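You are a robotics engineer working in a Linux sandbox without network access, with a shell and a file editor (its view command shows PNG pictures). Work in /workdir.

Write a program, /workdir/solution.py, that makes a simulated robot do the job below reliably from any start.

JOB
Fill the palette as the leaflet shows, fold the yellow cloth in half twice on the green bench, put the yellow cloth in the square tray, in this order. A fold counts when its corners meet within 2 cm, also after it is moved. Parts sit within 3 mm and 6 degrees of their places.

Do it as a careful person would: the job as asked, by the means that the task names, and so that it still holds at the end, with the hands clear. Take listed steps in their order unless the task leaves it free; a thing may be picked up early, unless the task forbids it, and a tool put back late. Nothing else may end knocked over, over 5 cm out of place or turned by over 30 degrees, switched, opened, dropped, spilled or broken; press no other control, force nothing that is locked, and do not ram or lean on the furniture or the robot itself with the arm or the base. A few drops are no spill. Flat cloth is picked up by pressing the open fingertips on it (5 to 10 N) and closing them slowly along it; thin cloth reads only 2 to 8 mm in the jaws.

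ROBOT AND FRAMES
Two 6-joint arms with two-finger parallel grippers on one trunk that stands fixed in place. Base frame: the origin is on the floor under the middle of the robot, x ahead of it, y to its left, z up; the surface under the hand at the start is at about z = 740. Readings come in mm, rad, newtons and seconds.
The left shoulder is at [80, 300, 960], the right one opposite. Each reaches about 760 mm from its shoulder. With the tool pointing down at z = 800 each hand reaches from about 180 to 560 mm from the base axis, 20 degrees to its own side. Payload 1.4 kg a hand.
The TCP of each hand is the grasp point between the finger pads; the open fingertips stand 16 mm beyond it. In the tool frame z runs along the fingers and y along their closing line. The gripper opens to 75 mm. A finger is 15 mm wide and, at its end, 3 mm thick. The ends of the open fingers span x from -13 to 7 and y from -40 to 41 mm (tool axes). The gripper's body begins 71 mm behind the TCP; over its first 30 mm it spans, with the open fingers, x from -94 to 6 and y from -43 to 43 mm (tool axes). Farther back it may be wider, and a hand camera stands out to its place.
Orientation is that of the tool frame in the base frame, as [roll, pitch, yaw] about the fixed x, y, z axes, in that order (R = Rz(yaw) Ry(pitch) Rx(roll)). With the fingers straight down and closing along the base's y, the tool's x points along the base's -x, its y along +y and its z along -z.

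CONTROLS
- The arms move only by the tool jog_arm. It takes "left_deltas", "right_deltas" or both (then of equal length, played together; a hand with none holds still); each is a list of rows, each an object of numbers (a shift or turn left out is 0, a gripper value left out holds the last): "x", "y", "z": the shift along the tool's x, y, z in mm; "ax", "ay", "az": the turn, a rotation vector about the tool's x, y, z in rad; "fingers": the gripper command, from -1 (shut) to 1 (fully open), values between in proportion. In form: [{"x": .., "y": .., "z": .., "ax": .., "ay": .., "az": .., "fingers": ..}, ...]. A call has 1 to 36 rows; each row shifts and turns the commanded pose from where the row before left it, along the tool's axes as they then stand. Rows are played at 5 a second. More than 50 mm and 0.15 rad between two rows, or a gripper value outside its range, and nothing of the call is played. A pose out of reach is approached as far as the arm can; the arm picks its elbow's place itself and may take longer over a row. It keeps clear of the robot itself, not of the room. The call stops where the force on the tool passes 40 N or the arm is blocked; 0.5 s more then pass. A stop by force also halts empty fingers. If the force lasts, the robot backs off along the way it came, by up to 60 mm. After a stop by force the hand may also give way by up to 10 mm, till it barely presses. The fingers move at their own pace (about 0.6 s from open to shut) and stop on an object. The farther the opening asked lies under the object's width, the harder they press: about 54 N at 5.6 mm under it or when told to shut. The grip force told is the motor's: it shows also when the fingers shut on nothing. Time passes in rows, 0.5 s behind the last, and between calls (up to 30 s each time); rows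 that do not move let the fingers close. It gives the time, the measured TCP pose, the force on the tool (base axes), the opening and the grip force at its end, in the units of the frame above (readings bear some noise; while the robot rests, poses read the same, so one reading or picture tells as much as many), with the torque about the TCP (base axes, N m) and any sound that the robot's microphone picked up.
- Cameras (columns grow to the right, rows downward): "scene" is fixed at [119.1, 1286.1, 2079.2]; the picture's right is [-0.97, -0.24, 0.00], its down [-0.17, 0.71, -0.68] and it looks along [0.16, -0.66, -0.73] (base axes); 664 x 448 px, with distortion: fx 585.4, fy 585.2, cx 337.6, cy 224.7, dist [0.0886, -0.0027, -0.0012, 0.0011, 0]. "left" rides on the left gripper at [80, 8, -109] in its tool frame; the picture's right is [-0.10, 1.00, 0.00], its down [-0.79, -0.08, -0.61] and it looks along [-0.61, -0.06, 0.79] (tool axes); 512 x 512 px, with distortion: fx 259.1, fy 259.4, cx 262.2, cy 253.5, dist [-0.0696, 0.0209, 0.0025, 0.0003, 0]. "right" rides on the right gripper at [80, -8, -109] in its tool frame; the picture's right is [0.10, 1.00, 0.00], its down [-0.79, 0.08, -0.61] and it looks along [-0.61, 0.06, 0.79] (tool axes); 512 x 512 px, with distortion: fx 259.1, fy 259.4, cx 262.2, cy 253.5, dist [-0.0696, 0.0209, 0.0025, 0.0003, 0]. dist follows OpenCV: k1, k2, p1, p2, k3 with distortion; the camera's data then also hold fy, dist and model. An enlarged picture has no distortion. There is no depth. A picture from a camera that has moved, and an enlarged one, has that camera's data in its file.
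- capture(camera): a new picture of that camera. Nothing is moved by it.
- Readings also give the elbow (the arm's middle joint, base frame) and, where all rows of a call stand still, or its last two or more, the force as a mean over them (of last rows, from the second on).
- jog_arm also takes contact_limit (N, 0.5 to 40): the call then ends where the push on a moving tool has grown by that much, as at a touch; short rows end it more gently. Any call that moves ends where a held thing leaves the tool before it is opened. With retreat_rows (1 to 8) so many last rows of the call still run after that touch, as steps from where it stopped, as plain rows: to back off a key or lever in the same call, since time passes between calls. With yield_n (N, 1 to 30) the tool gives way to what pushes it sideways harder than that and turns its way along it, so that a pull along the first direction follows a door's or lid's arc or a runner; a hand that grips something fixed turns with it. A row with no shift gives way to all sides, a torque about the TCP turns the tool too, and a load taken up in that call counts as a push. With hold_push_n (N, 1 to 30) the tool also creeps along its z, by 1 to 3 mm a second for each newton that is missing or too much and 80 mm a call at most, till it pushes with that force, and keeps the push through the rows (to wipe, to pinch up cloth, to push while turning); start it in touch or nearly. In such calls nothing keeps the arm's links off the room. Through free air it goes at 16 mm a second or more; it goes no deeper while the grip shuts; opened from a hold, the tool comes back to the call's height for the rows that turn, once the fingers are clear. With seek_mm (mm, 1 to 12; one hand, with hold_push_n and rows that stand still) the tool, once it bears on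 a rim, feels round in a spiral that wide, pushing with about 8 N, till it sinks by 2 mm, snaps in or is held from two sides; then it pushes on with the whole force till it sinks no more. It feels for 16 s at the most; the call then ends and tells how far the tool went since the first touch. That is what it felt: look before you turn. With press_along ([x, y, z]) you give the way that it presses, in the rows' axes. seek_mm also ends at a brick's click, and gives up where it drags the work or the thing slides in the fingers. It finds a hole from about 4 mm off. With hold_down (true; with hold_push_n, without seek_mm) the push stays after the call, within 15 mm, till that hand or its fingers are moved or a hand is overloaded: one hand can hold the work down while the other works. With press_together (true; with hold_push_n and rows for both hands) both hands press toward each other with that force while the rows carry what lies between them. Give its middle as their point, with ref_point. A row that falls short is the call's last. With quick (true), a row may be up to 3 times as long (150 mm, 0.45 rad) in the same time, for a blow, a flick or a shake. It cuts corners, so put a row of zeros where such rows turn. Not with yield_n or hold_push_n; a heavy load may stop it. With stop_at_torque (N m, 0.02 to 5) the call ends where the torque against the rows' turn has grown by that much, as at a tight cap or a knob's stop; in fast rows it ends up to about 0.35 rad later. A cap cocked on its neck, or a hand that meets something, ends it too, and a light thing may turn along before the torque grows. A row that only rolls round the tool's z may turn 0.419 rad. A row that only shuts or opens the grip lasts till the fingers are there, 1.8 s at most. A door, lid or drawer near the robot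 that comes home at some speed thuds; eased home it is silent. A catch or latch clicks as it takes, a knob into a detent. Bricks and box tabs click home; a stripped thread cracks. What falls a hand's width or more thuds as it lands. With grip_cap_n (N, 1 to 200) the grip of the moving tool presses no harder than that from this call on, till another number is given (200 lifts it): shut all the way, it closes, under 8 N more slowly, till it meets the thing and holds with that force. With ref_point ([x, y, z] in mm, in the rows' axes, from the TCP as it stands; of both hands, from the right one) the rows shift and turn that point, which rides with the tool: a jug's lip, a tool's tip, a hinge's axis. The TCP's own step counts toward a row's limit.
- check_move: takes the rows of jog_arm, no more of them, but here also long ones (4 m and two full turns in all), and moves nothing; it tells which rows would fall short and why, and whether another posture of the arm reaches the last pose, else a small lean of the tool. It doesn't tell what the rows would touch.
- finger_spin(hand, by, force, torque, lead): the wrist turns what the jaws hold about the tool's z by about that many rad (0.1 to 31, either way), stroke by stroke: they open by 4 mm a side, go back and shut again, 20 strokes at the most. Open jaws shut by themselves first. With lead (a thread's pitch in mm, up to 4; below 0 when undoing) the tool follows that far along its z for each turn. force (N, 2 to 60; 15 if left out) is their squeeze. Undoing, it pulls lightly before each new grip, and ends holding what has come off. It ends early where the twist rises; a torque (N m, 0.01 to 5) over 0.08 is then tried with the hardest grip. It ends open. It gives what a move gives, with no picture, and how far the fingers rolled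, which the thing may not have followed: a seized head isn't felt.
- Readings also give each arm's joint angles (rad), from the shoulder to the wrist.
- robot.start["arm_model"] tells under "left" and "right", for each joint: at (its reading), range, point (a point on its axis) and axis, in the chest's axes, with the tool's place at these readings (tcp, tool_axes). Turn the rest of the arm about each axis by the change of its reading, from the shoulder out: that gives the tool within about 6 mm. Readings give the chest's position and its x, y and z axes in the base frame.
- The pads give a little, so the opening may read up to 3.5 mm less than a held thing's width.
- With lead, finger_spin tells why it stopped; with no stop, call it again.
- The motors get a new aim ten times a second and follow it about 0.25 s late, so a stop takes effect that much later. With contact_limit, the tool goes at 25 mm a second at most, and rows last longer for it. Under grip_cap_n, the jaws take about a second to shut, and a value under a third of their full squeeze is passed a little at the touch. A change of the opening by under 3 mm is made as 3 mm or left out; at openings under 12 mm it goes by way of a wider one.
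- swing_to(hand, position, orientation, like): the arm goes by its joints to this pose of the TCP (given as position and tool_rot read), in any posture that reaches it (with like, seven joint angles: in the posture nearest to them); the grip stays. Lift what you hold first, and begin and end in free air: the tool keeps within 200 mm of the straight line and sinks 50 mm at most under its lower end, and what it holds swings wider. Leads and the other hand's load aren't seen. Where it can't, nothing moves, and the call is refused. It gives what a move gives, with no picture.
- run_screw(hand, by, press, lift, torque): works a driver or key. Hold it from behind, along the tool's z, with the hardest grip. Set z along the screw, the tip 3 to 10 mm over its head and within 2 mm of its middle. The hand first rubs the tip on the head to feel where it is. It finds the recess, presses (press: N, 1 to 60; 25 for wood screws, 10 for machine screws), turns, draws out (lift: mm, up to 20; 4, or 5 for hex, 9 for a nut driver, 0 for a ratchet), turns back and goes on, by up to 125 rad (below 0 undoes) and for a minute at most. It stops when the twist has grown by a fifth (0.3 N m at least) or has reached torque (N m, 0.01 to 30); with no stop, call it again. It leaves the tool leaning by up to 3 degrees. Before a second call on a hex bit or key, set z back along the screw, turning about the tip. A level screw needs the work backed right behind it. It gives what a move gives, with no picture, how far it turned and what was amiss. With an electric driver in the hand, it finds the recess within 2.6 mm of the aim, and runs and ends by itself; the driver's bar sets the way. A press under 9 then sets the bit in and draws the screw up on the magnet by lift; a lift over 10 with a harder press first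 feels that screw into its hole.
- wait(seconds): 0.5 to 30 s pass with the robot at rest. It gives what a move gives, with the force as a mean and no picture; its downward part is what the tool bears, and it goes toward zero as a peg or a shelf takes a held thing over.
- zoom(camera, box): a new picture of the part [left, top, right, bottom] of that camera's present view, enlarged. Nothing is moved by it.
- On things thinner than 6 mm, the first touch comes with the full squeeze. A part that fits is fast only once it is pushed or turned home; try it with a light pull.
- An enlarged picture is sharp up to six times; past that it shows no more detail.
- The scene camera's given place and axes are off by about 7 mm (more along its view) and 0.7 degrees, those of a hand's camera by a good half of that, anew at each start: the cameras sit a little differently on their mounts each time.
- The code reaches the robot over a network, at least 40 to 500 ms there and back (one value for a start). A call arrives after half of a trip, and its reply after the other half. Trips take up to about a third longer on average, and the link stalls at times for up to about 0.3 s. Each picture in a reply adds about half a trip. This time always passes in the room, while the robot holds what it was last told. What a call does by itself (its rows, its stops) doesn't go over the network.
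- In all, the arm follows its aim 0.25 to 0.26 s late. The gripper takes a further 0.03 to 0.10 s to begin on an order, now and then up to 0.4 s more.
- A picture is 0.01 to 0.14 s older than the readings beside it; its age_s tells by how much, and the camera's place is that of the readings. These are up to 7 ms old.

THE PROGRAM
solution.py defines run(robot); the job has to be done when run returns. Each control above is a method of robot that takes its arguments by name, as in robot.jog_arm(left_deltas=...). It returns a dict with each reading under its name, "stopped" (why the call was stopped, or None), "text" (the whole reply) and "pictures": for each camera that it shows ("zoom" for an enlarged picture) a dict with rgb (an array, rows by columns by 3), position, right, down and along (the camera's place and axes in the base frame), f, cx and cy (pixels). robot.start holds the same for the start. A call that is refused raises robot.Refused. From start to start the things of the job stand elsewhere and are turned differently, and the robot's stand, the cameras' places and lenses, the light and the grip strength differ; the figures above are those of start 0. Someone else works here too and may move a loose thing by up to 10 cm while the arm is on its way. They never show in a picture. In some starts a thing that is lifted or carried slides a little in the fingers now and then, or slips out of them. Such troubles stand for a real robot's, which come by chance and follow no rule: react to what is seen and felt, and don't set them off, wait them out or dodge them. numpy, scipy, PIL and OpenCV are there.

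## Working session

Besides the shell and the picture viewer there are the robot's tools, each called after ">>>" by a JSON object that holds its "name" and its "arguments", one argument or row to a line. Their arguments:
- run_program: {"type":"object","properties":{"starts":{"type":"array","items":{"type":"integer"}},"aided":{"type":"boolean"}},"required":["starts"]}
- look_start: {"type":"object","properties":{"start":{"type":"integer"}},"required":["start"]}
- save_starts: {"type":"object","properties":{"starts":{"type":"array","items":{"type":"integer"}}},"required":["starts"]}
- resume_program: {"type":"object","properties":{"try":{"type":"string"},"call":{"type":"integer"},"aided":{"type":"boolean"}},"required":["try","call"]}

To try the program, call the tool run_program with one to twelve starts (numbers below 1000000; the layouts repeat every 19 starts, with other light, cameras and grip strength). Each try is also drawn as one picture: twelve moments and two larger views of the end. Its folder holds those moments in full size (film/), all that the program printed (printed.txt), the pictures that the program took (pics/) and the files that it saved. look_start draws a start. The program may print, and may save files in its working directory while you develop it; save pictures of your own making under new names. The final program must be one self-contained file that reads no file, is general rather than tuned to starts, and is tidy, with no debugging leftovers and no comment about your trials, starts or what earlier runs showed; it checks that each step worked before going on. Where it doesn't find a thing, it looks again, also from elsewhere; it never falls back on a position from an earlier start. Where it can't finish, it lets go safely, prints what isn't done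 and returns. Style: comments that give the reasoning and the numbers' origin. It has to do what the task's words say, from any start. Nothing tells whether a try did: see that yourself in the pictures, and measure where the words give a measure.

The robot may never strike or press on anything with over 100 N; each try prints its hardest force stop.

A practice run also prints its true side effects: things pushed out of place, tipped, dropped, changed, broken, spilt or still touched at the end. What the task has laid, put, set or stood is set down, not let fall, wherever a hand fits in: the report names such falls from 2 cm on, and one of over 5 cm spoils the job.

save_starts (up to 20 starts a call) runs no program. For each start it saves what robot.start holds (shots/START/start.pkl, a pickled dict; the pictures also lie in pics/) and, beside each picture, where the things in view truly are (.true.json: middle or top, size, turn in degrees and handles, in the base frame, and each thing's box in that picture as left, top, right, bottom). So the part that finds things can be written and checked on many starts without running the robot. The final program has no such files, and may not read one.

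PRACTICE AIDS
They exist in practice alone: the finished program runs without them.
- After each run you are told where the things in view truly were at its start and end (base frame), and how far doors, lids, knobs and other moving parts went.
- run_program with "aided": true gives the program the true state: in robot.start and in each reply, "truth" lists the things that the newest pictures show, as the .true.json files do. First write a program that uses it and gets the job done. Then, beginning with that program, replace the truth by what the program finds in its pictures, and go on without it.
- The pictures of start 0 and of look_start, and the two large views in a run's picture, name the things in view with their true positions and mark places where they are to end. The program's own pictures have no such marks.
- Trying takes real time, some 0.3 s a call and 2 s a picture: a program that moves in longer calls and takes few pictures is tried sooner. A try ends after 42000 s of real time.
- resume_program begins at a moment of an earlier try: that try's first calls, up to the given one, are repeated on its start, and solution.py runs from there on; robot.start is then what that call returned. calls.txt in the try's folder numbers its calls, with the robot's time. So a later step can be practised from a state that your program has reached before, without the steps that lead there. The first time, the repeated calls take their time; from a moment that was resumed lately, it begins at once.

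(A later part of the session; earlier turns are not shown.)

```bash
cd /workdir && wc -l src/*.py && cat src/70_fold.py
```

```text
   361 src/10_base.py
   163 src/20_view.py
   247 src/30_calib.py
   262 src/35_bench.py
   228 src/40_pans.py
   338 src/45_fill.py
    50 src/50_tray.py
   241 src/60_clothsee.py
   727 src/70_fold.py
    46 src/90_run.py
  2663 total


# ------------------------------------------------------------------ spreading and folding the cloth

PRESS = 7.0   # N, within the 5 to 10 that flat cloth needs
BEYOND = 6.0  # the outer finger stands on the bench this far beyond the cloth, and ploughs its rim into the jaws
ASIDE = 25.0  # an edge is held this far from its corner
FLAP = 33.0   # so much cloth lies ahead of the jaws once it has unrolled from them and is stroked flat
STAGGER = 2.5  # the top layer is laid this far to the left, for in the second fold it has the shorter way
BITE = 36.0   # the jaws' opening at a rim
# How to plough: the jaws' opening, how far beyond the rim the outer finger stands, the rim's thickness, the push.
# A fold that four layers round stands higher, and lifts a finger that isn't pressed down hard.
RIM, FOLD = (BITE, BEYOND, 2.0, PRESS + 2), (58.0, 12.0, 2.3, 17.0)
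ONE_LAYER = 2.85  # a loop of one layer reads 1.6 to 2.8 mm in the jaws
FOLDS = 6     # after so many tries at both folds, the cloth is left as it is
RIGHTMOST = 42.0  # with the cloth's middle at this y, the upright left hand still reaches its right edge
ROOM = 38.0   # between cloth and palette: the cloth lands up to 15 mm off, and a border that touches is rucked up
PARTINGS = np.array([level(angle) for angle in np.pi / 2 + 0.15 * np.arange(-8, 9)])
# More lean toward the other hand, and lean away from the robot.
EASINGS = sorted(((lean, out) for lean in np.arange(-5, 8) / 10 for out in np.arange(10) / 10), key=lambda easing: abs(easing[0]) + easing[1])


def extents(arm, T):
    """How far a hand, its wrist and its shoulder reach toward the other arm's side, for each of the PARTINGS."""
    wrist = apply(arm.read_of(T), -WRIST_TO_TCP)
    along = arm.side * np.vstack([apply(T, hand_points(42)), wrist, arm.base]) @ PARTINGS.T
    along[-2:] -= 75  # with a gap of 35 mm, the wrists stay 10 mm farther apart than the robot demands
    return -along.min(0)


class Hold:
    """Where the fingertips are to stand at an end of the cloth, and along which heading the jaws close there."""

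    def __init__(self, end, turn=0.0, aside=13.0):
        """At a flat corner they plough the edge that leaves its diagonal at `turn`; anything else they take from both sides."""
        self.end = end
        self.lean, self.floor = 0.0, BENCH  # the hand's lean, and the fingertips' height as read on the bench
        if end.flat:
            self.opening, self.aside, self.across, self.along = BITE, ASIDE, heading(end.inward) - turn, level(heading(end.inward) + turn)
        else:
            self.opening, self.aside, self.across, self.along = 44.0, aside, heading(end.inward) + np.pi / 2, end.inward
        self.tips = end.point + self.along * self.aside + level(self.across) * (self.opening / 2 - BEYOND) * end.flat

    def moved_by(self, view):
        """How far from its place a picture from close by shows the end; None if it isn't there."""
        end = self.end
        last = outermost(view, end.point + UP * end.height, -end.inward, 32)
        if last is not None and not end.flat:
            places = yellow_near(view, last, 36) - last
            aside = places[places @ end.inward < 17] @ level(self.across)
            last = last + level(self.across) * (aside.min() + aside.max()) / 2
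            self.opening = np.clip(np.ptp(aside) + 14, 34, 56)
        return None if last is None else at_height(last - end.point, 0)


class Folder:
    """Spreads the cloth between palette and tray, folds it twice and lays it in the tray."""

    def __init__(self, rig, palette):
        self.rig, self.palette, self.chance = rig, palette, np.random.default_rng(0)
        self.bench = self.cloth = None
        self.tray = self.tray_home = self.tray_aside = None
        self.place = None    # the middle of the spread cloth
        self.spot = None     # where to look for the cloth
        self.hem = None      # the x of the folded cloth's near edge
        self.line = None     # the y midway between the hands that hold it
        self.holds = {}
        self.used = []       # places where the jaws have just let go of the cloth
        self.missed = []     # and where they found nothing to take
        self.far_next = False
        self.folded = False  # well or not
        self.rounds = 0      # of spreading, since the last fold
        self.tries = [0, 0]  # at the first fold and at the second
        self.gap = None      # between the corners, as seen in the tray

    # ---- making room

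    def look_round(self):
        self.bench = survey(self.rig, self.palette)
        self.tray = find_tray(self.bench.views)
        note('tray', self.tray[:3, 3], round(heading(self.tray[:3, 0]), 2), 'true', TRUTH['square tray']['centre'], TRUTH['square tray']['yaw'], 'log', len(LOG))  #dev

    def move_tray(self, goal, within, turn):
        """Slides the tray till it is seen to stand near a pose, for it may swivel in the jaws; tells whether it had to."""
        for slides in range(5):
            miss = inverse(goal) @ self.tray
            left_over = wrap(4 * heading(miss[:3, 0])) / 4
            if norm(miss[:3, 3]) < within and abs(left_over) < turn:
                return slides > 0
            self.rig.move(self.rig.left, above(self.rig.left), parked(self.rig.left))
            note('slide to', goal[:3, 3], round(heading(goal[:3, 0]), 2))  #dev
            try:
                slide_tray(self.rig, self.bench, self.tray, pose(goal[:3, 3], rot_z(-left_over) @ self.tray[:3, :3]))
            except Disturbed:
                note('TROUBLE slide', traceback.format_exc()[-200:])  #dev
                self.put_down()
            self.look_round()
        raise Disturbed("the tray doesn't go where it is wanted")

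    def plan_room(self):
        """Chooses where the cloth is to lie, and where the tray is to stand meanwhile, to the right of it."""
        self.look_round()
        bench, points = self.bench, Bench.grid.points(BENCH)
        x, y = points[..., 0], points[..., 1]
        self.hem = max(bench.near + 42, 295)  # nearer than that, a hand's camera meets the robot
        board = ndimage.binary_opening(bench.wood & (self.out_from_tray(points) > 25) & (bench.to_cloth > 12), iterations=4)
        by_palette, by_board = (y[thing & (x > 240) & (x < self.hem + SIDE) & (y > 0)].min(initial=400) - SIDE / 2 for thing in (bench.palette, board))
        # Each hand has to reach the other one's side of the cloth; for that, its edge may lie on the thin board.
        middle = np.clip(min(by_palette - ROOM + 4, by_board - 10), RIGHTMOST, 65)
        # Where the leaflet stands close, the open cloth has to lie nearer than the folded one.
        far = bench.far[abs(y[:, 0] - middle) < SIDE / 2].min()
        self.spot = self.place = np.array([np.clip(far - SIDE - 10, max(bench.near + 35, 245), self.hem) + SIDE / 2, middle, BENCH])
        # The tray's middle stays 50 mm from the bench's end, which pictures show up to 15 mm too far out.
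        aside = max(bench.right_end + 65, min(middle - SIDE / 2 - 75 - TRAY_HALF, self.tray[1, 3]))
        self.tray_home, self.tray_aside = self.tray, pose([self.hem + 86, aside, TRAY_FLOOR])
        note('room', self.place, 'end', round(bench.right_end))  #dev

    def out_from_tray(self, points):
        """How far points lie outside the tray's walls."""
        return np.abs(apply(inverse(self.tray), points)[..., :2]).max(-1) - TRAY_HALF

    # ---- taking hold

    def ways_to(self, arm, hold):
        """The poses, each with its cost, in which the fingers come down on a hold beside the palette and the tray."""
        ways = []
        for turn in (0, 0.2, -0.2) if hold.end.flat else (0, 0.3, -0.3, 0.6, -0.6, 0.9, -0.9):
            for cost, T in stances(self.bench, arm, hold.tips, hold.across + turn):
                fingers = apply(T, finger_points(hold.opening))
                on_palette = within(*apply(inverse(self.palette), fingers).T[:2], np.add(PALETTE_HALF, 3))
                on_wall = abs(self.out_from_tray(fingers) + TRAY_WALL / 2) < 8
                if not (on_palette | on_wall).any():
                    ways.append((cost + 0.9 * abs(turn), T))
        return ways

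    def grips_for(self, holds):
        """The cheapest stances ({arm: pose}) for holds ({arm: Hold}) that leave a gap between the hands, or None."""
        arms, costs, poses = self.rig.arms, [], []
        tips = [holds[arm].tips if arm in holds else tips_of(arm.pose) for arm in arms]
        for arm in arms:
            # Each hand has to face the other one, or the edge between them twists.
            line = unit(tips[1] - tips[0]) * arm.side
            ways = [(cost, T) for cost, T in self.ways_to(arm, holds[arm]) if level(yaw_of(T)) @ line > -0.2] if arm in holds else [(0, arm.pose)]
            costs.append([cost for cost, _ in ways])
            poses.append([T for _, T in ways])
        if not all(poses):
            return None
        reach = [np.array([extents(arm, T) for T in each]) for arm, each in zip(arms, poses)]
        cost = np.add.outer(*costs)
        cost[(reach[0][:, None] + reach[1][None]).min(2) > -35] = np.inf
        best = np.unravel_index(cost.argmin(), cost.shape)
        return {arm: each[index] for arm, each, index in zip(arms, poses, best) if arm in holds} if cost[best] < np.inf else None

    def is_fresh(self, point):
        return all(norm(point - other) > 25 for other in self.missed)

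    def pairs(self):
        """Pairs of ends, the likeliest neighbouring corners first: (holds, 1 if the cloth lies on the robot's side of them, else -1)."""
        cloth, pairs = self.cloth, []
        ends = [end for end in cloth.ends() if self.is_fresh(end.point)]
        for left, right in ((a, b) for a in ends for b in ends if a.point[1] > b.point[1] + 60):
            line = right.point - left.point
            beyond = np.mean((cloth.points - left.point) @ np.cross(UP, line) > 0)
            # Neighbours are at most a side apart, and have most of the cloth on one side of their line.
            cost = 3.5 * max(0, min(beyond, 1 - beyond) - 0.2) + 4 * (norm(line) > SIDE + 25) - norm(line) / 180
            cost += 1.2 * max(0, abs(heading(line) + np.pi / 2) - 0.4)
            # A pleat or twist that was held only falls out when the cloth hangs from its other ends.
            cost += sum(0.9 * any(norm(end.point - point) < 70 for point in self.used) - end.merit for end in (left, right))
            cost += 0.2 * min(self.rounds, 3) * self.chance.normal()  # the same choice might lead to the same heap again
            way = 1 if beyond < 0.5 else -1
            # Laid down away from the robot, the cloth turns its untouched corners to the hands.
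            pairs.append((cost - 0.25 * way, {self.rig.left: Hold(left, way * np.pi / 4), self.rig.right: Hold(right, -way * np.pi / 4)}, way))
        return [pair[1:] for pair in sorted(pairs, key=lambda pair: pair[0])]

    def catch(self, arm, T, hold):
        """Pinches an end of the cloth, after a close look at it, till the jaws hold it."""
        rig = self.rig
        self.missed.append(hold.end.point)
        for _ in range(3):
            rig.move(arm, above(arm, BENCH + 40, T), opening=hold.opening)
            moved = hold.moved_by(rig.look(arm, hold.end.point, 140))
            note('  sight', arm.name, hold.end.flat, hold.end.point, moved, 'true', min(own() - hold.end.point, key=norm), 'log', len(LOG) - 1)  #dev
            if moved is None:
                raise Disturbed("the cloth isn't where it was")
            hold.tips, hold.end.point = hold.tips + moved, hold.end.point + moved
            T = (self.grips_for({arm: hold}) or {arm: eased(arm, shifted(T, moved))})[arm]
            if norm(rot_vector(T[:3, :3].T @ arm.pose[:3, :3])) > 0.2:
                rig.move(arm, above(arm, BENCH + 40, T))
            pinch(rig, arm, T, hold.opening, PRESS)
            slid, w0 = tips_of(arm.pose) - tips_of(T), arm.width  #dev
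            # A finger that skids far takes the cloth along.
            hold.floor, aside = tips_of(arm.pose)[2], (tips_of(arm.pose) - hold.end.point) @ hold.along
            hold.aside = np.clip(aside, ASIDE - 3, ASIDE + 6) if hold.end.flat else aside
            rig.play({arm: [above(arm, BENCH + 22, arm.pose)]}, step=10)
            note('  pinch', arm.name, 'slid', slid, 'w', w0, arm.width, 'lean', round(np.arccos(-T[2, 2]), 2), 'yaw', round(yaw_of(T) / DEG), 'held', min(apply(inverse(arm.pose), own()), key=norm))  #dev
            if arm.width > 1.2:
                hold.lean = np.arcsin(T[:3, 2] @ level(yaw_of(T)))
                self.holds[arm] = hold
                self.missed.pop()
                return
            rig.fingers([arm], 30, 2)
            rig.move(arm, above(arm, BENCH + 40, arm.pose), step=15)
            hold.tips, hold.opening = hold.tips + (level(hold.across) if hold.end.flat else hold.end.inward) * 3, hold.opening + 6
        raise Disturbed("the jaws don't catch the cloth")

    def take(self, holds):
        """Brings the hands in from their own sides and takes the holds, the doubtful one first; tells whether they get at them."""
        grips = self.grips_for(holds)
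        if grips is None:
            return False
        note('TAKE', [(a.name, bool(h.end.flat), round(float(h.end.merit), 1), int(norm(own() - h.end.point).argmin()), round(norm(own() - h.end.point).min())) for a, h in holds.items()])  #dev
        wide = {arm: arm.within_reach(shifted(T, [0, arm.side * 50, 110])) for arm, T in grips.items()}
        self.rig.move_both({arm: [above(arm), wide[arm], above(arm, BENCH + 70, T)] for arm, T in grips.items()}, opening=40)
        for arm in sorted(grips, key=lambda arm: holds[arm].end.flat):
            self.catch(arm, grips[arm], holds[arm])
        return True

    def let_go(self, arms, opening=30):
        self.rig.fingers(arms, opening, 2)
        self.rig.move_both({arm: [above(arm, tips_of(arm.pose)[2] + 45, arm.pose)] for arm in arms}, step=20)

    def put_down(self):
        """After a mishap: lowers what the hands still hold onto the middle of the bench, and lets go of it."""
        rig = self.rig
        holding = [arm for arm in rig.arms if arm.opening == 0 and arm.width > 0.3 and tips_of(arm.pose)[2] > BENCH + 60]
        if holding:
            half = np.clip(self.span() / 2, 120, 135) if len(holding) == 2 else 0
            if len(holding) == 1:
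                rig.fingers([rig.other(holding[0])], 30, 2)
                step_aside(rig, rig.other(holding[0]), 150)
            rig.play({arm: [arm.within_reach(leaning(arm, self.place + [x, arm.side * half, up], -arm.side * (np.pi / 2 if half else 0), 0.03))
                            for x, up in ((-100, 240), (60, 25))] for arm in holding}, step=30)
< truncated lines 245-501 >
...h.axes()
        corner, outward = self.cloth.frame()[3 if arm is rig.left else 0], unit(way * arm.side - far)
        other = rig.other(arm)
        rig.move(other, above(other, BENCH + 130, shifted(other.goal, [0, other.side * max(0, 330 - other.side * other.goal[1, 3]), 0])))
        for lean in (0.28, 0.0):
            poses = (above(arm, BENCH + 55, camera_on(arm, hand_down(heading(-outward) + turn, lean), corner, 190, (0, -0.35)))
                     for turn in (0, 0.3, -0.3, 0.6, -0.6, 0.9, -0.9))
            T = next((T for T in poses if self.bench.allows(arm, T, BENCH + 45, 0.04)), None)
            if T is None:
                continue
            rig.move(arm, T, opening=JAW)
            view = rig.look(arm, corner, 170)
            points = stacked_corners(view, corner, outward)
            if points is not None:
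                ray = unit(points[0] - view.pose[:3, 3])
                points = points - np.outer(points @ ray, ray)  # a picture doesn't tell how far away they are
                gaps.append(norm(points[:, None] - points).max())
        note('  GAP', arm.name, np.round(gaps), 'log', len(LOG) - 1); DEV_GAP(gaps)  #dev
        return min(gaps, default=np.inf)

    def open_up(self):
        """Undoes the folds: hangs the cloth from its two upper corners, which are neighbours, and lays it out."""
        rig, frame = self.rig, self.cloth.frame()
        left, right = rig.arms
        way, far = self.cloth.axes()
        twice = frame[3, 1] - frame[0, 1] < 0.75 * SIDE
        rig.move(left, above(left), parked(left))
        site = self.take_top(right, frame[3 if twice else 0], ONE_LAYER + 0.5)
        if twice:
            # Turned back along the diagonal, the top corner lays bare the next one. The hand leans away, to make room.
            rig.move(right, *[right.within_reach(on_tips(site + share * (far * 70 - way * 110) + UP * up, hand_down(1.1, lean)))
                              for share, up, lean in ((0.4, 60, 0.45), (1, 60, 0.85))], step=18)
            report('  bared'); scene_at(rig, site + [60, -60, 0], 400)  #dev
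        self.take_top(left, frame[3], ONE_LAYER + 0.5)
        self.lay_out(self.hang(self.place[0] - 100), 1)

    # ---- the second fold, and the tray

    def sideways(self, arm, tips, way, pitch=0.0, lean=0.0):
        """A hand's pose with the jaws closing along `way`, and pitched toward it; more, or leant outward, where the reach needs it."""
        for more, out in EASINGS:
            T = pitched(on_tips(tips, hand_down(heading(way) - np.pi / 2, lean + out)), way, pitch + arm.side * more)
            if more >= 0 and self.bench.allows(arm, T, BENCH + 33, 0.05, 24):
                return T
        raise Disturbed("a point is out of reach")

    def ploughing(self, arm, rim, way, opening, beyond, lean):
        """The level stance from which a hand ploughs a rim; it is turned, and at last leant, where the reach needs it."""
        for more, turn in sorted(((more, turn) for more in np.arange(14) / 20 for turn in np.arange(-5, 5) / 10), key=lambda each: each[0] + 0.4 * abs(each[1])):
            closing = level(heading(way) + turn)
            T = on_tips(rim + closing * (opening / 2 - beyond - 4 * abs(turn)), hand_down(heading(closing) - np.pi / 2, lean + more))
            stroke = [pitched(shifted(T, closing * go + UP * up), -closing, tilt) for go, up, tilt in ((0, -8, 0.05), (0, 14, 0.05), (opening / 3, 0, 0.17))]
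            if all(self.bench.allows(arm, each, BENCH + 10, 0.03, opening) for each in stroke):
                return T
        raise Disturbed("the cloth's rim is out of reach")

    def plough(self, arm, corner, along, way, least, manner=RIM, lean=0.0):
        """Takes all layers at the cloth's right edge, `along` it from a corner, till the jaws read `least`; `way` points into the cloth.

        Gives the corner's place, on the flat cloth, from the line that the jaws hold.
        """
        rig, (bite, beyond, thickness, force) = self.rig, manner
        for opening in bite + np.array([0, 4, 8]):
            rig.move(arm, above(arm, BENCH + 45, self.ploughing(arm, corner + along, way, opening, beyond, lean)), opening=opening)
            view = rig.look(arm, corner + along, 200)
            # Far from the corner, only the rim counts.
            corner = outermost(view, corner, -unit(way + unit(along)), 65) if norm(along) < 50 else corner
            rim = None if corner is None else outermost(view, corner + along, -way, 40, 8)
            if rim is None:
                raise Disturbed("the cloth isn't where it was")
            corner = at_height(corner, BENCH)
            corner = corner + way * ((rim - corner) @ way)
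            note('  rim', arm.name, 'corner', corner, 'log', len(LOG) - 1); before = own()  #dev
            T = self.ploughing(arm, corner + along, way, opening, beyond, lean)
            # The cloth stays with the inner finger from where that comes down.
            down = pinch(rig, arm, T, opening, force, level(yaw_of(T) + np.pi / 2), thickness, 2.0)
            held = at_height(corner - tips_of(down) - down[:3, 1] * opening / 2, 0)
            note('  PLOUGH', arm.name, opening, 'w', arm.width, 'down', tips_of(down) - tips_of(T), 'slid', tips_of(arm.pose) - tips_of(down), 'lean', round(np.arccos(-T[2, 2]), 2), round(yaw_of(T), 2), (own() - before)[IDX].astype(int).tolist(), 'corner', held[:2], 'held', DEV_HELD(arm))  #dev
            rig.play({arm: [above(arm, tips_of(arm.pose)[2] + 14, arm.pose)]}, step=10)
            if arm.width > least:
                return held
            self.let_go([arm])
        raise Disturbed("the jaws don't catch the cloth")

    def sight_corner(self, arm, guess, way, onward, reach):
        """Where a corner of the cloth would lie if it were flat, from its two edges; these run back from it against `way` and along `onward`."""
        view = self.rig.look(arm, guess + (onward - way) * 20, 230)
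        tip = outermost(view, guess, unit(way - onward), reach)
        if tip is None:
            return None
        edges = [outermost(view, tip + along * 40, out, 35, 6) for along, out in ((-way, -onward), (onward, way))]
        note('   sight', arm.name, 'tip', tip, 'edges', edges, 'true', min(own(), key=lambda p: norm(p - tip) + p[2]), 'log', len(LOG) - 1)  #dev
        hem, side = (tip if edge is None else edge for edge in edges)
        return at_height(hem + way * ((side - hem) @ way), BENCH)

    def fold_again(self):
        """Turns the right half of the doubled cloth over onto the left half, like a page.

        The left hand takes the two corners: it can end with its fingers pointing back along the
        page, which then slides out of them without a bend. The right hand takes the first fold's end.
        """
        rig, frame = self.rig, self.cloth.frame()
        left, right = rig.arms
        way, far = self.cloth.axes()
        TAG[0] = 'fold2'  #dev
        lower = frame[3] - way * 12  # outlines show too large, and the plough drags the cloth a little
        draw_back(rig)
        rig.move_both({left: [self.sideways(left, frame[0] + way * 60 + far * 30 + UP * 110, way)],
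                       right: [self.sideways(right, frame[1] - way * 130 + UP * 110, way, 0, -0.3)]}, opening=40)
        corner = self.plough(left, frame[0], far * 26, way, 2.35)
        self.tries[1] += 1
        starts = {left: at_height(tips_of(left.pose), BENCH)}
        rig.move(left, self.sideways(left, starts[left] + way * 8 + UP * 28, way, 0.15), step=12)
        report('  lifted'); note('   held', DEV_HELD(left)); rig.look(left, starts[left] + corner * 0.6, 130)  #dev
        # Pitched to the left, this hand makes room for the other one. It draws the fold's end along a little.
        rig.move(left, self.sideways(left, starts[left] + way * 30 + UP * 34, way, 0.68, 0.1), step=12)
        self.plough(right, frame[1] + (way - far) * 20, -far * 20, way, 1.2, lean=-0.2)
        # The edge between the hands has 15 to 20 mm of slack. Pulled taut, it would fling them apart when one lets go.
        starts[right] = at_height(tips_of(right.pose), BENCH) + far * 15
        span = (starts[right] - tips_of(left.pose)) @ far
        # From the lower corners to each hand, once the page lies flat. Upper corners that fall a little short leave the lower ones in view.
        holds = {left: way * (corner @ way + 4) - far * (corner @ far - 3)}
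        holds[right] = far * (holds[left] @ far + span) - way * 49
        # How each hand is pitched and leant, at the start and at the end.
        turns = {left: np.array([(0.68, 0.1), (0.8, 0.0)]), right: np.array([(-0.55, -0.2), (-0.7, 0.1)])}

        def over(short, up):
            """The hands' poses `short` of where the cloth in their jaws would end on the lower corners."""
            share = 1 - short / (SIDE - 64)
            return {arm: self.sideways(arm, start + share * (lower + holds[arm] - start) + UP * max(up, 26 * (arm is right)), way,
                                       *turns[arm][0] + share * (turns[arm][1] - turns[arm][0])) for arm, start in starts.items()}

        def go(*stations, step=22):
            rig.move_both({arm: [over(*station)[arm] for station in stations] for arm in rig.arms}, step=step)
            if min(left.width, right.width) < 1:
                raise Disturbed("the cloth slipped out of a hand")

        go((210, 60), step=15)
        report('  up'); note('   held', DEV_HELD(left), 'span', round(span))  #dev
        # The fold rolls only one way, so the page stays slack till the lower corners have been seen.
        go((170, 88), (130, 96), (95, 88), (70, 80), (50, 62), (34, 46))
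        seen = self.sight_corner(left, lower, way, far, 40)
        report('  close'); note('   lower', lower, 'seen', seen, 'holds', holds[left][:2], 'held', DEV_HELD(left))  #dev
        lower = lower if seen is None or norm(seen - lower) > 30 else seen
        go((14, 26), (0, 14), step=12)
        rig.settle({left: over(0, 14)[left]}, 2.5, 1)
        report('  over'); note('   tips', [tips_of(arm.pose) for arm in rig.arms], 'off', [tips_of(arm.pose) - tips_of(over(0, 14)[arm]) for arm in rig.arms]); rig.look(left, lower, 180)  #dev
        # The hind finger stands while the jaws open, and the fold's end unrolls ahead of it.
        T = right.within_reach(shifted(right.pose, right.pose[:3, 1] * 8))
        right.aim = right.read
        rig.play({right: [T]}, step=8, opening=22)
        for by in (UP * 45 - way * 15, UP * 90 - way * 110):
            rig.play({right: [right.within_reach(shifted(T, by))]}, step=20)
        report('  right off')  #dev
        left.aim = left.read
        T = shifted(left.pose, -left.pose[:3, 1] * 7)
        rig.play({left: [left.within_reach(T)]}, step=7, opening=17)
        rig.play({left: [left.within_reach(shifted(T, way * go + UP * up)) for go, up in ((34, 12), (50, 50))]}, step=10)
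        self.spot = lower + (far - way) * SIDE / 4
        say('fold2'); rig.look(left, lower, 180)  #dev
        rig.move(right, above(right), parked(right))
        iron(rig, self.bench, left, lower - way * 3 + far * 22, way)
        say('iron2')  #dev

    def put_in_tray(self):
        """Brings the tray up to the folded cloth, and draws the cloth over the wall by the middle of its last fold.

        The hand is pitched toward the cloth. That rolls the fold up into a stiff rod, which takes all layers along alike.
        """
        rig, arm, frame = self.rig, self.rig.left, self.cloth.frame()
        way, far = self.cloth.axes()
        TAG[0] = 'tray'  #dev
        middle = (frame[0] + frame[1]) / 2
        goal = pose(at_height(middle - way * (TRAY_HALF + 32), TRAY_FLOOR), rot_z(heading(far)))
        goal[0, 3] = max(goal[0, 3], self.bench.near + TRAY_HALF - 15)
        self.move_tray(goal, 14, 0.1)
        rig.move_both({rig.right: [parked(rig.right)], arm: [self.sideways(arm, middle + way * 30 + UP * 110, way)]}, opening=40)
        self.plough(arm, frame[0], far * 70, way, 2.0, FOLD)
        start = at_height(tips_of(arm.pose), BENCH)
        # The cloth trails 115 mm behind the jaws and unrolls 40 mm ahead of them, in a tray that is 208 mm wide inside.
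        inside = at_height(self.tray[:3, 3] - way * 45 - start + far * ((start - middle) @ far), 0)
        self.spot = self.tray[:3, 3]
        rig.move(arm, *[self.sideways(arm, start + share * inside + UP * up, way, 0.8) for share, up in
                        ((-0.03, 24), (0.03, 42), (0.12, 58), (0.45, 58), (0.8, 50), (0.92, 40), (1, 24))], step=16)
        self.let_go([arm], 26)
        say('tray')  #dev

    # ---- the steps

    def advance(self, stalled):
        """Looks at the cloth and does what comes next; tells whether it lies well folded in the tray."""
        rig = self.rig
        TAG[0] = 'look'  #dev
        cloth = self.cloth = see_cloth(rig, self.spot)
        DEV_SEEN(self)  #dev
        self.holds, self.spot = {}, cloth.middle
        in_tray, sound = self.out_from_tray(cloth.middle) < 0, self.folded and not stalled
        # The job allows 20 mm, and the pictures show some less than there is. Every try leaves kinks,
        # so the next is less and less likely to be better.
        first, second = 18 + 3 * self.tries[0], 16 + 1.5 * self.tries[1] + 100 * (self.tries[1] >= FOLDS)
        if sound and in_tray:
            TAG[0] = 'intray'  #dev
            self.gap = self.gap_at(rig.left)
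            if self.out_from_tray(cloth.frame()).max() < 12 and self.gap < second + 1:
                return True
        elif sound and cloth.lies_as(SIDE / 2, SIDE / 2):
            TAG[0] = 'stack'  #dev
            if self.gap_at(rig.left) < second:
                return self.put_in_tray()
        elif sound and cloth.lies_as(SIDE, SIDE / 2):
            TAG[0] = 'check1'  #dev
            if all(self.gap_at(arm) < first for arm in rig.arms):
                return self.fold_again()
        TAG[0] = 'open' if self.folded else 'round%d' % self.rounds  #dev
        # Both hands have to reach a folded cloth in the tray, so the tray goes only just out of the way.
        aside = pose([self.tray_aside[0, 3], self.place[1] - SIDE / 2 - 40 - TRAY_HALF, TRAY_FLOOR]) if sound and in_tray else self.tray_aside
        if self.move_tray(aside, 22, 0.14):
            self.spot = self.tray[:3, 3] if in_tray else self.spot
            self.cloth = see_cloth(rig, self.spot)
        if sound:
            self.open_up()
        elif in_tray or stalled:
            self.fetch()
        else:
            self.spread()

    def fold_into_tray(self):
        mishaps = 0  # in a row
        self.plan_room()
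        for _ in range(60):
            try:
                if self.advance(mishaps % 4 == 3):
                    return
                mishaps = 0
            except Disturbed as error:
                trouble(error)  #dev
                mishaps += 1
                self.put_down()
        raise GiveUp("the cloth's corners don't come to meet")
```

```bash
cd /workdir && cat src/90_run.py && cat mk2.sh mk3.sh
```

```text
# ------------------------------------------------------------------ the job

def do_job(rig, to_do):
    """Takes the steps in their order, and strikes each off the list once it is seen to be done."""
    filler = Filler(rig, calibrate(rig))
    filler.fill()
    to_do.remove("fill the palette")

    # Where the palette's end lies in the cloth's place, it is pushed aside for the while.
    home = filler.palette[1, 3]
    end = apply(filler.palette, PALETTE_CORNERS)[:, 1].min()
    filler.slide_palette(home + max(0, RIGHTMOST + SIDE / 2 + ROOM + 4 - end))
    folder = Folder(rig, filler.palette)
    try:
        folder.fold_into_tray()
        to_do.remove("fold the cloth twice")
        to_do.remove("put the cloth in the tray")
        print(f"The cloth lies in the tray; its corners are seen {folder.gap:.0f} mm apart.")
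    finally:
        TAG[0] = 'home'  #dev
        if folder.tray_home is not None:
            folder.move_tray(folder.tray_home, 20, 0.2)
        filler.slide_palette(home)
        to_do.remove("put tray and palette back")

    # The cloth may have brushed a pan out of its well.
    filler.check_palette()
    if len(filler.seated) < len(STEPS):
        to_do.append("fill the palette")
        filler.fill()
        to_do.remove("fill the palette")


def run(robot):
    rig = Rig(robot)
    to_do = ["fill the palette", "fold the cloth twice", "put the cloth in the tray", "put tray and palette back"]
    try:
        do_job(rig, to_do)
    except (GiveUp, Disturbed, robot.Refused) as error:
        trouble(error)  #dev
        print(f"Stopped: {error}. Not done: {', '.join(to_do) or 'the last check'}.")
    for arm in rig.arms:
        rig.fingers([arm], max(arm.opening, 30))
        step_aside(rig, arm, 50)
#!/bin/sh
# dev build of the whole job
cd /workdir; cat src/*.py exp/dev2.py "$@" > solution.py; python3 exp/names.py solution.py
#!/bin/sh
# dev build of an experiment on the cloth
cd /workdir; cat src/[1-8]*.py exp/dev3.py "$@" > solution.py; python3 exp/names.py solution.py
```

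```bash
cd /workdir && sed -n 225,505p src/70_fold.py
```

```text
        holding = [arm for arm in rig.arms if arm.opening == 0 and arm.width > 0.3 and tips_of(arm.pose)[2] > BENCH + 60]
        if holding:
            half = np.clip(self.span() / 2, 120, 135) if len(holding) == 2 else 0
            if len(holding) == 1:
                rig.fingers([rig.other(holding[0])], 30, 2)
                step_aside(rig, rig.other(holding[0]), 150)
            rig.play({arm: [arm.within_reach(leaning(arm, self.place + [x, arm.side * half, up], -arm.side * (np.pi / 2 if half else 0), 0.03))
                            for x, up in ((-100, 240), (60, 25))] for arm in holding}, step=30)
        rig.fingers(rig.arms, 30, 2)
        for arm in sorted(rig.arms, key=lambda arm: -tips_of(arm.pose)[2]):
            step_aside(rig, arm, 50)

    def span(self):
        return norm(tips_of(self.rig.left.pose) - tips_of(self.rig.right.pose))

    def offset(self):
        """How far the middle of the held edge lies to the left of the point midway between the hands."""
        return sum(arm.side * hold.aside for arm, hold in self.holds.items()) / 2

    def holding(self, arm, tips, along=0.0):
        """A hand's pose with the cloth between it and the other one; the held edge is square to the heading `along`."""
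        for more, out in EASINGS:
            T = on_tips(tips, rot_y(-out) @ hand_down(along - arm.side * np.pi / 2, max(self.holds[arm].lean, 0.1) + more))
            if self.bench.allows(arm, T, BENCH + 38, 0.05, 0) and extents(arm, T)[len(PARTINGS) // 2] + arm.side * self.line < -17:
                return T
        raise Disturbed("the cloth's place is out of reach")

    def carry(self, half, *stations, step=25, **options):
        """Both hands go through stations (x, height over the bench), `half` to each side of the line."""
        self.rig.move_both({arm: [self.holding(arm, np.array([x, self.line + arm.side * half, BENCH + up])) for x, up in stations]
                            for arm in self.rig.arms}, step=step, loaded=True, **options)
        if min(arm.width for arm in self.rig.arms) < 0.3:
            raise Disturbed("the cloth slipped out of a hand")

    def hang(self, x):
        """Lifts the cloth clear of the bench and draws its held edge out; gives half the distance between the hands."""
        rig, holds = self.rig, self.holds.values()
        self.line, self.spot, self.missed = self.place[1] - self.offset(), self.place, []
        # Between two flat corners the edge's length is known, and it needn't be pulled taut.
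        most = SIDE / 2 + (3 - np.mean([hold.aside for hold in holds])) * all(hold.end.flat for hold in holds)
        half = np.clip(self.span() / 2 - 8, 80, most)
        middle = np.mean([tips_of(arm.pose) for arm in rig.arms], axis=0)
        rig.move_both({arm: [above(arm, BENCH + 70, arm.pose)] for arm in rig.arms}, step=25)
        self.carry(half, (np.clip(middle[0], 330, 430), 190), (x, SIDE + 5), step=35)
        return self.stretch(half, most, x)

    def stretch(self, half, most, x):
        """Takes the hands apart till the cloth between them is taut, or till half of their distance is `most`."""
        # The joints give about 1.5 mm a newton, so hands that stay 5 mm behind pull with some 3 N.
        while half - self.span() / 2 < 5.5 and half < most:
            step = min(13, most - half)
            half += step
            self.line -= step * (half > SIDE / 2)  # more than a side is drawn out away from the palette
            self.carry(half, (x, SIDE + 5))
        report('  hang'); note('  half', round(self.span() / 2), round(most), [round(h.aside) for h in self.holds.values()])  #dev
        return min(half, self.span() / 2 + 1)

    # ---- spreading

    def swing(self, half, hem, way, *stations):
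        """Swings the hanging cloth down away from the robot (way 1) or toward it, so that it trails out flat behind x = hem."""
        self.carry(half, (hem - way * 30, 310), step=35)
        self.rig.wait(0.5)
        # A hem that touches down steeply or slowly may roll under.
        self.carry(half, *[(hem + way * along, up) for along, up in ((60, 275), *stations)], step=45, quick=True)

    def lay_out(self, half, way):
        """Lays all of the hanging cloth down, and lets go; a far hem is kept within easy reach."""
        hem = self.place[0] - SIDE / 2 if way > 0 else min(self.place[0] + SIDE / 2, 565)
        self.swing(half, hem, way, (190, 150), (250, 65))
        self.carry(half, (hem + way * 280, 30), step=30)
        report('  laid')  #dev
        self.used = [tips_of(arm.pose) for arm in self.rig.arms]
        self.let_go(self.rig.arms)

    def peel(self, arm, length):
        """Draws the held near corner up and outward, till the edge that showed as `length` has unrolled; takes its other corner."""
        rig, other, start = self.rig, self.rig.other(arm), at_height(tips_of(arm.pose), BENCH)
        out = np.clip(2 * (SIDE - length) - 55, 50, 170)  # a fold rolls half as far as its upper layer goes

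        def draw(*stations):
            rig.move(arm, *[arm.within_reach(on_tips(start + [x, arm.side * y, up], hand_down(-arm.side * 1.27, lean)))
                            for x, y, up, lean in stations], step=25)

        draw((10, 0, 70, 0.15))
        for out in (out, min(out + 50, 195)):
            # The last step lets the end of the edge sink back onto the bench.
            draw((35, out, 185, 0.3), (35, out + 40, 115, 0.35))
            guess = at_height(tips_of(arm.pose), BENCH) - [45, arm.side * 200, 0]
            rig.move(other, leaning(other, guess + [50, other.side * 60, 130], 0.0), opening=JAW)
            tips = [tip for tip in tips_in(rig.look(other, guess, 280)) if norm(tip.point - guess) < 110 and tip.inward @ level(arm.side * np.pi / 4) > 0.5]
            report('  peeled'); note('   guess', guess, [(tip.point, round(tip.doubt, 1)) for tip in tips], 'log', len(LOG) - 1); scene_at(rig, guess + [120, 0, 0], 550)  #dev
            tip = min(tips, key=lambda tip: tip.doubt, default=None)
            # An edge that hangs out in full ends 205 to 235 mm from the hand.
            if tip and (tip.doubt < 1.2 or norm(tip.point - tips_of(arm.pose)) > 205):
                break
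        if tip:
            # The holding hand leans away, to make room for the other one.
            rig.move(arm, arm.within_reach(on_tips(tips_of(arm.pose), hand_down(-arm.side * 1.27, 0.6))), step=25)
        if tip is None or not self.take({other: Hold(End(at_height(tip.point, BENCH), tip.inward, 1, tip.doubt < 1.2), arm.side * np.pi / 4)}):
            raise Disturbed("no second corner comes out of the cloth")

    def take_edge(self):
        """If the cloth lies about open, takes its near edge or else its far one by the corners; gives the way to lay it, or None."""
        rig, frame = self.rig, self.cloth.frame()
        if self.cloth.area < 0.58 * SIDE ** 2:
            return None

        def corners_at(*points):
            corners = {arm: self.cloth.corner_near(point, 55) for arm, point in zip(rig.arms, points)}
            corners = {arm: corner for arm, corner in corners.items() if corner and corner.doubt < 3 and self.is_fresh(corner.point)}
            return corners, corners[rig.right].point - corners[rig.left].point if len(corners) == 2 else unit(points[1] - points[0]) * 250

        def hold(arm, corner, inward, way):
            return Hold(End(corner.point, inward, 1, True, corner.height), way * arm.side * np.pi / 4)

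        def take_both(corners, line, way):
            return self.take({arm: hold(arm, corner, level(heading(line) - way * (np.pi / 2 - arm.side * np.pi / 4)), way) for arm, corner in corners.items()})

        (near, line), (far, far_line) = corners_at(frame[3], frame[0]), corners_at(frame[2], frame[1])
        if abs(norm(line) - SIDE) < 20 and take_both(near, line, -1):
            return -1
        # Hung from its far corners, the cloth drops what is turned under at its near ones. The two means take turns.
        self.far_next = not self.far_next
        if self.far_next and norm(far_line) > 255 and take_both(far, far_line, 1):
            return 1
        # One side is rolled under or pleated. The end of that fold looks like a corner, but stands higher and grips thicker.
        for arm in sorted(near, key=lambda arm: near[arm].height + 2 * near[arm].doubt):
            rig.move(rig.other(arm), above(rig.other(arm)), parked(rig.other(arm)))
            if self.take({arm: hold(arm, near[arm], near[arm].inward, -1)}):
                if arm.width < ONE_LAYER:
                    self.peel(arm, norm(line))
                    return -1
                self.let_go([arm])
        return None

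    def spread(self):
        """Hangs the cloth up by two ends. If they are clean corners it is folded, else laid out."""
        self.rounds += 1
        way = self.take_edge() or next((way for holds, way in self.pairs()[:8] if self.take(holds)), None)
        if way is None:
            return self.fetch()
        clean = way < 0 and all(hold.end.flat and arm.width < ONE_LAYER for arm, hold in self.holds.items())
        x = self.hem if clean else self.place[0] - 100 * way
        half = self.hang(x)
        # An edge that falls short of its length has a pleat in one of the grips.
        if clean and half + np.mean([hold.aside for hold in self.holds.values()]) > SIDE / 2 - 10 and self.fold_once(half):
            return
        # Opposite corners are laid more than a side apart, so that they aren't taken together again.
        self.lay_out(self.stretch(half, SIDE / 2 + 14, x), way)

    def take_top(self, arm, near, thickest):
        """Pinches the upper layers a little inside the outline, near a place; too many of them are let go again at first."""
        rig, cloth = self.rig, self.cloth
        depth = depth_inside(cloth.mask, cloth.grid.cell)[cloth.mask]
        for inside, opening, force, most in ((32, 32, 6, thickest), (42, 40, 8, thickest), (27, 32, 5, thickest), (48, 50, 9, JAW)):
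            site = min(cloth.points[depth > min(inside, depth.max() - 5)], key=lambda point: norm(point - near))
            site = at_height(site, TRAY_FLOOR if self.out_from_tray(site) < 0 else BENCH)
            hold = Hold(End(site, level(-arm.side * 0.9), 0), aside=0)
            grips = self.grips_for({arm: hold})
            if grips is None:
                continue
            rig.move(arm, above(arm, BENCH + 80), above(arm, BENCH + 80, grips[arm]), opening=opening)
            pinch(rig, arm, grips[arm], opening, force)
            rig.play({arm: [above(arm, BENCH + 35, arm.pose)]}, step=12)
            note('  TOP', arm.name, site, 'w', arm.width, 'lean', round(np.arccos(-grips[arm][2, 2]), 2), round(yaw_of(grips[arm]), 2), 'held', np.round(sorted(apply(inverse(arm.pose), own()), key=norm)).tolist(), 'log', len(LOG) - 1)  #dev
            if 1.2 < arm.width < most:
                self.holds[arm], self.folded = hold, False
                return site
            self.let_go([arm])
        raise Disturbed("the jaws don't catch the cloth")

    def fetch(self):
        """Lifts the cloth out of the tray, or from where two hands can't get at it, and lays it down across its place."""
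        rig, place = self.rig, self.place
        arm = rig.left if self.cloth.middle[1] > place[1] - 60 else rig.right
        side = np.array([0, arm.side, 0])
        rig.move(rig.other(arm), above(rig.other(arm)), parked(rig.other(arm)))
        site = self.take_top(arm, self.cloth.frame()[3], JAW)
        stations = ((site, 200), (place - side * 50 - [70, 0, 0], 380), (place - [50, 0, 0], 250), (place + side * 120, 30))
        rig.move(arm, *[leaning(arm, at_height(point, BENCH + up), yaw_of(arm.pose)) for point, up in stations], step=35)
        self.used, self.missed, self.spot = [], [], place
        self.let_go([arm])
        report('   trailed'); scene_at(self.rig, self.place + [-50, 0, 60], 600)  #dev

    # ---- the first fold

    def sight_hem(self, guesses, reach):
        """The hem's corners ({arm: point}); None if one isn't there."""
        inward = unit(np.subtract(*guesses.values()))
        corners = {arm: self.sight_corner(arm, guess, inward * arm.side, np.cross(inward, UP), reach) for arm, guess in guesses.items()}
        return None if any(corner is None for corner in corners.values()) else corners

    def over_hem(self, corners, half, *stations, step=20):
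        """Both hands take their corners through stations (how far these are short of the hem's corners, height over the bench)."""
        left, right = self.rig.arms
        along = heading(corners[left] - corners[right]) - np.pi / 2
        middle = (corners[left] + corners[right]) / 2
        paths = {arm: [self.holding(arm, at_height(middle, hold.floor) + rot_z(along) @ [short + FLAP, arm.side * half - self.offset() + STAGGER, up], along)
                       for short, up in stations] for arm, hold in self.holds.items()}
        self.rig.move_both(paths, step=step)
        return {arm: path[-1] for arm, path in paths.items()}

    def lay_hem(self, half):
        """Lays the lower half of the hanging cloth away from the robot, and comes back over it; gives the hem's corners or None."""
        arms, hem = self.rig.arms, self.hem
        self.swing(half, hem, 1, (160, 155))
        self.carry(half, (hem + 215, 100), (hem + 185, 112), (hem + 148, 110), step=24)
        report('  back')  #dev
        corners = self.sight_hem({arm: np.array([hem + 5, self.place[1] + arm.side * SIDE / 2, BENCH]) for arm in arms}, 60)
        if corners is None:
            return None
        line = corners[arms[0]] - corners[arms[1]]
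        if abs(norm(line) - SIDE) > 18 or abs(line[0]) > 55:
            note('  bad hem', line)  #dev
            return None
        # Cloth doesn't slide on cloth, so the fold has to roll to its place while the upper half is still in the air.
        self.over_hem(corners, half, (60, 98), (40, 74))
        report('  near')  #dev
        return self.sight_hem(corners, 36) or corners

    def let_unroll(self, poses, way):
        """Lets go of borders with the fingers pointing ahead, so that their loops open before their rims touch down."""
        rig = self.rig
        poses = {arm: pitched(T, -way, 0.6) for arm, T in poses.items()}
        rig.move_both({arm: [T] for arm, T in poses.items()}, step=12)
        rig.settle(poses, 2, 2)
        report('  over'); note('   tips', [tips_of(arm.pose) for arm in rig.arms], 'floor', [round(self.holds[a].floor) for a in rig.arms])  #dev
        # The hind finger stands while the jaws open.
        poses = {arm: shifted(T, T[:3, 1] * np.sign(T[:3, 1] @ way) * 18) for arm, T in poses.items()}
        rig.move_both({arm: [T] for arm, T in poses.items()}, step=18, opening=40)
        rig.move_both({arm: [shifted(T, -T[:3, 2] * 30), above(arm, BENCH + 65, shifted(T, -T[:3, 2] * 30))] for arm, T in poses.items()}, step=15)

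    def fold_once(self, half):
        """Lays the lower half of the hanging cloth on the bench and the upper half onto it; tells whether it could."""
        rig = self.rig
        TAG[0] = 'fold1'  #dev
        for _ in range(2):
            corners = self.lay_hem(half)
            if corners:
                break
            self.carry(half, (self.hem + 140, 200), (self.hem + 20, SIDE + 20), step=35)
            rig.wait(1.0)
        else:
            return False
        way = unit(corners[rig.left] - corners[rig.right])
        far = np.cross(way, UP)
        self.let_unroll(self.over_hem(corners, half, (20, 44), (9, 25), (0, 8), step=14), -far)
        report('DROPPED')  #dev
        self.folded, self.rounds, self.spot = True, 0, at_height([self.hem + 75, self.place[1]], BENCH)
        self.tries[0] += 1
        for arm in rig.arms:
            iron(rig, self.bench, arm, corners[arm] - way * arm.side * 23, -far)
        say('fold1')  #dev
        return True

    # ---- checking a fold, and undoing it

    def gap_at(self, arm):
        """How far apart the corners lie that ought to meet at the folded cloth's near corner on a hand's side.

        One picture is taken from outside and one from above. A kink or a stain may pass for a rim in one, so the better counts.
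        """
        rig, gaps = self.rig, []
        way, far = self.cloth.axes()
        corner, outward = self.cloth.frame()[3 if arm is rig.left else 0], unit(way * arm.side - far)
        other = rig.other(arm)
        rig.move(other, above(other, BENCH + 130, shifted(other.goal, [0, other.side * max(0, 330 - other.side * other.goal[1, 3]), 0])))
        for lean in (0.28, 0.0):
            poses = (above(arm, BENCH + 55, camera_on(arm, hand_down(heading(-outward) + turn, lean), corner, 190, (0, -0.35)))
                     for turn in (0, 0.3, -0.3, 0.6, -0.6, 0.9, -0.9))
            T = next((T for T in poses if self.bench.allows(arm, T, BENCH + 45, 0.04)), None)
            if T is None:
                continue
            rig.move(arm, T, opening=JAW)
            view = rig.look(arm, corner, 170)
            points = stacked_corners(view, corner, outward)
            if points is not None:
                ray = unit(points[0] - view.pose[:3, 3])
                points = points - np.outer(points @ ray, ray)  # a picture doesn't tell how far away they are
                gaps.append(norm(points[:, None] - points).max())
```

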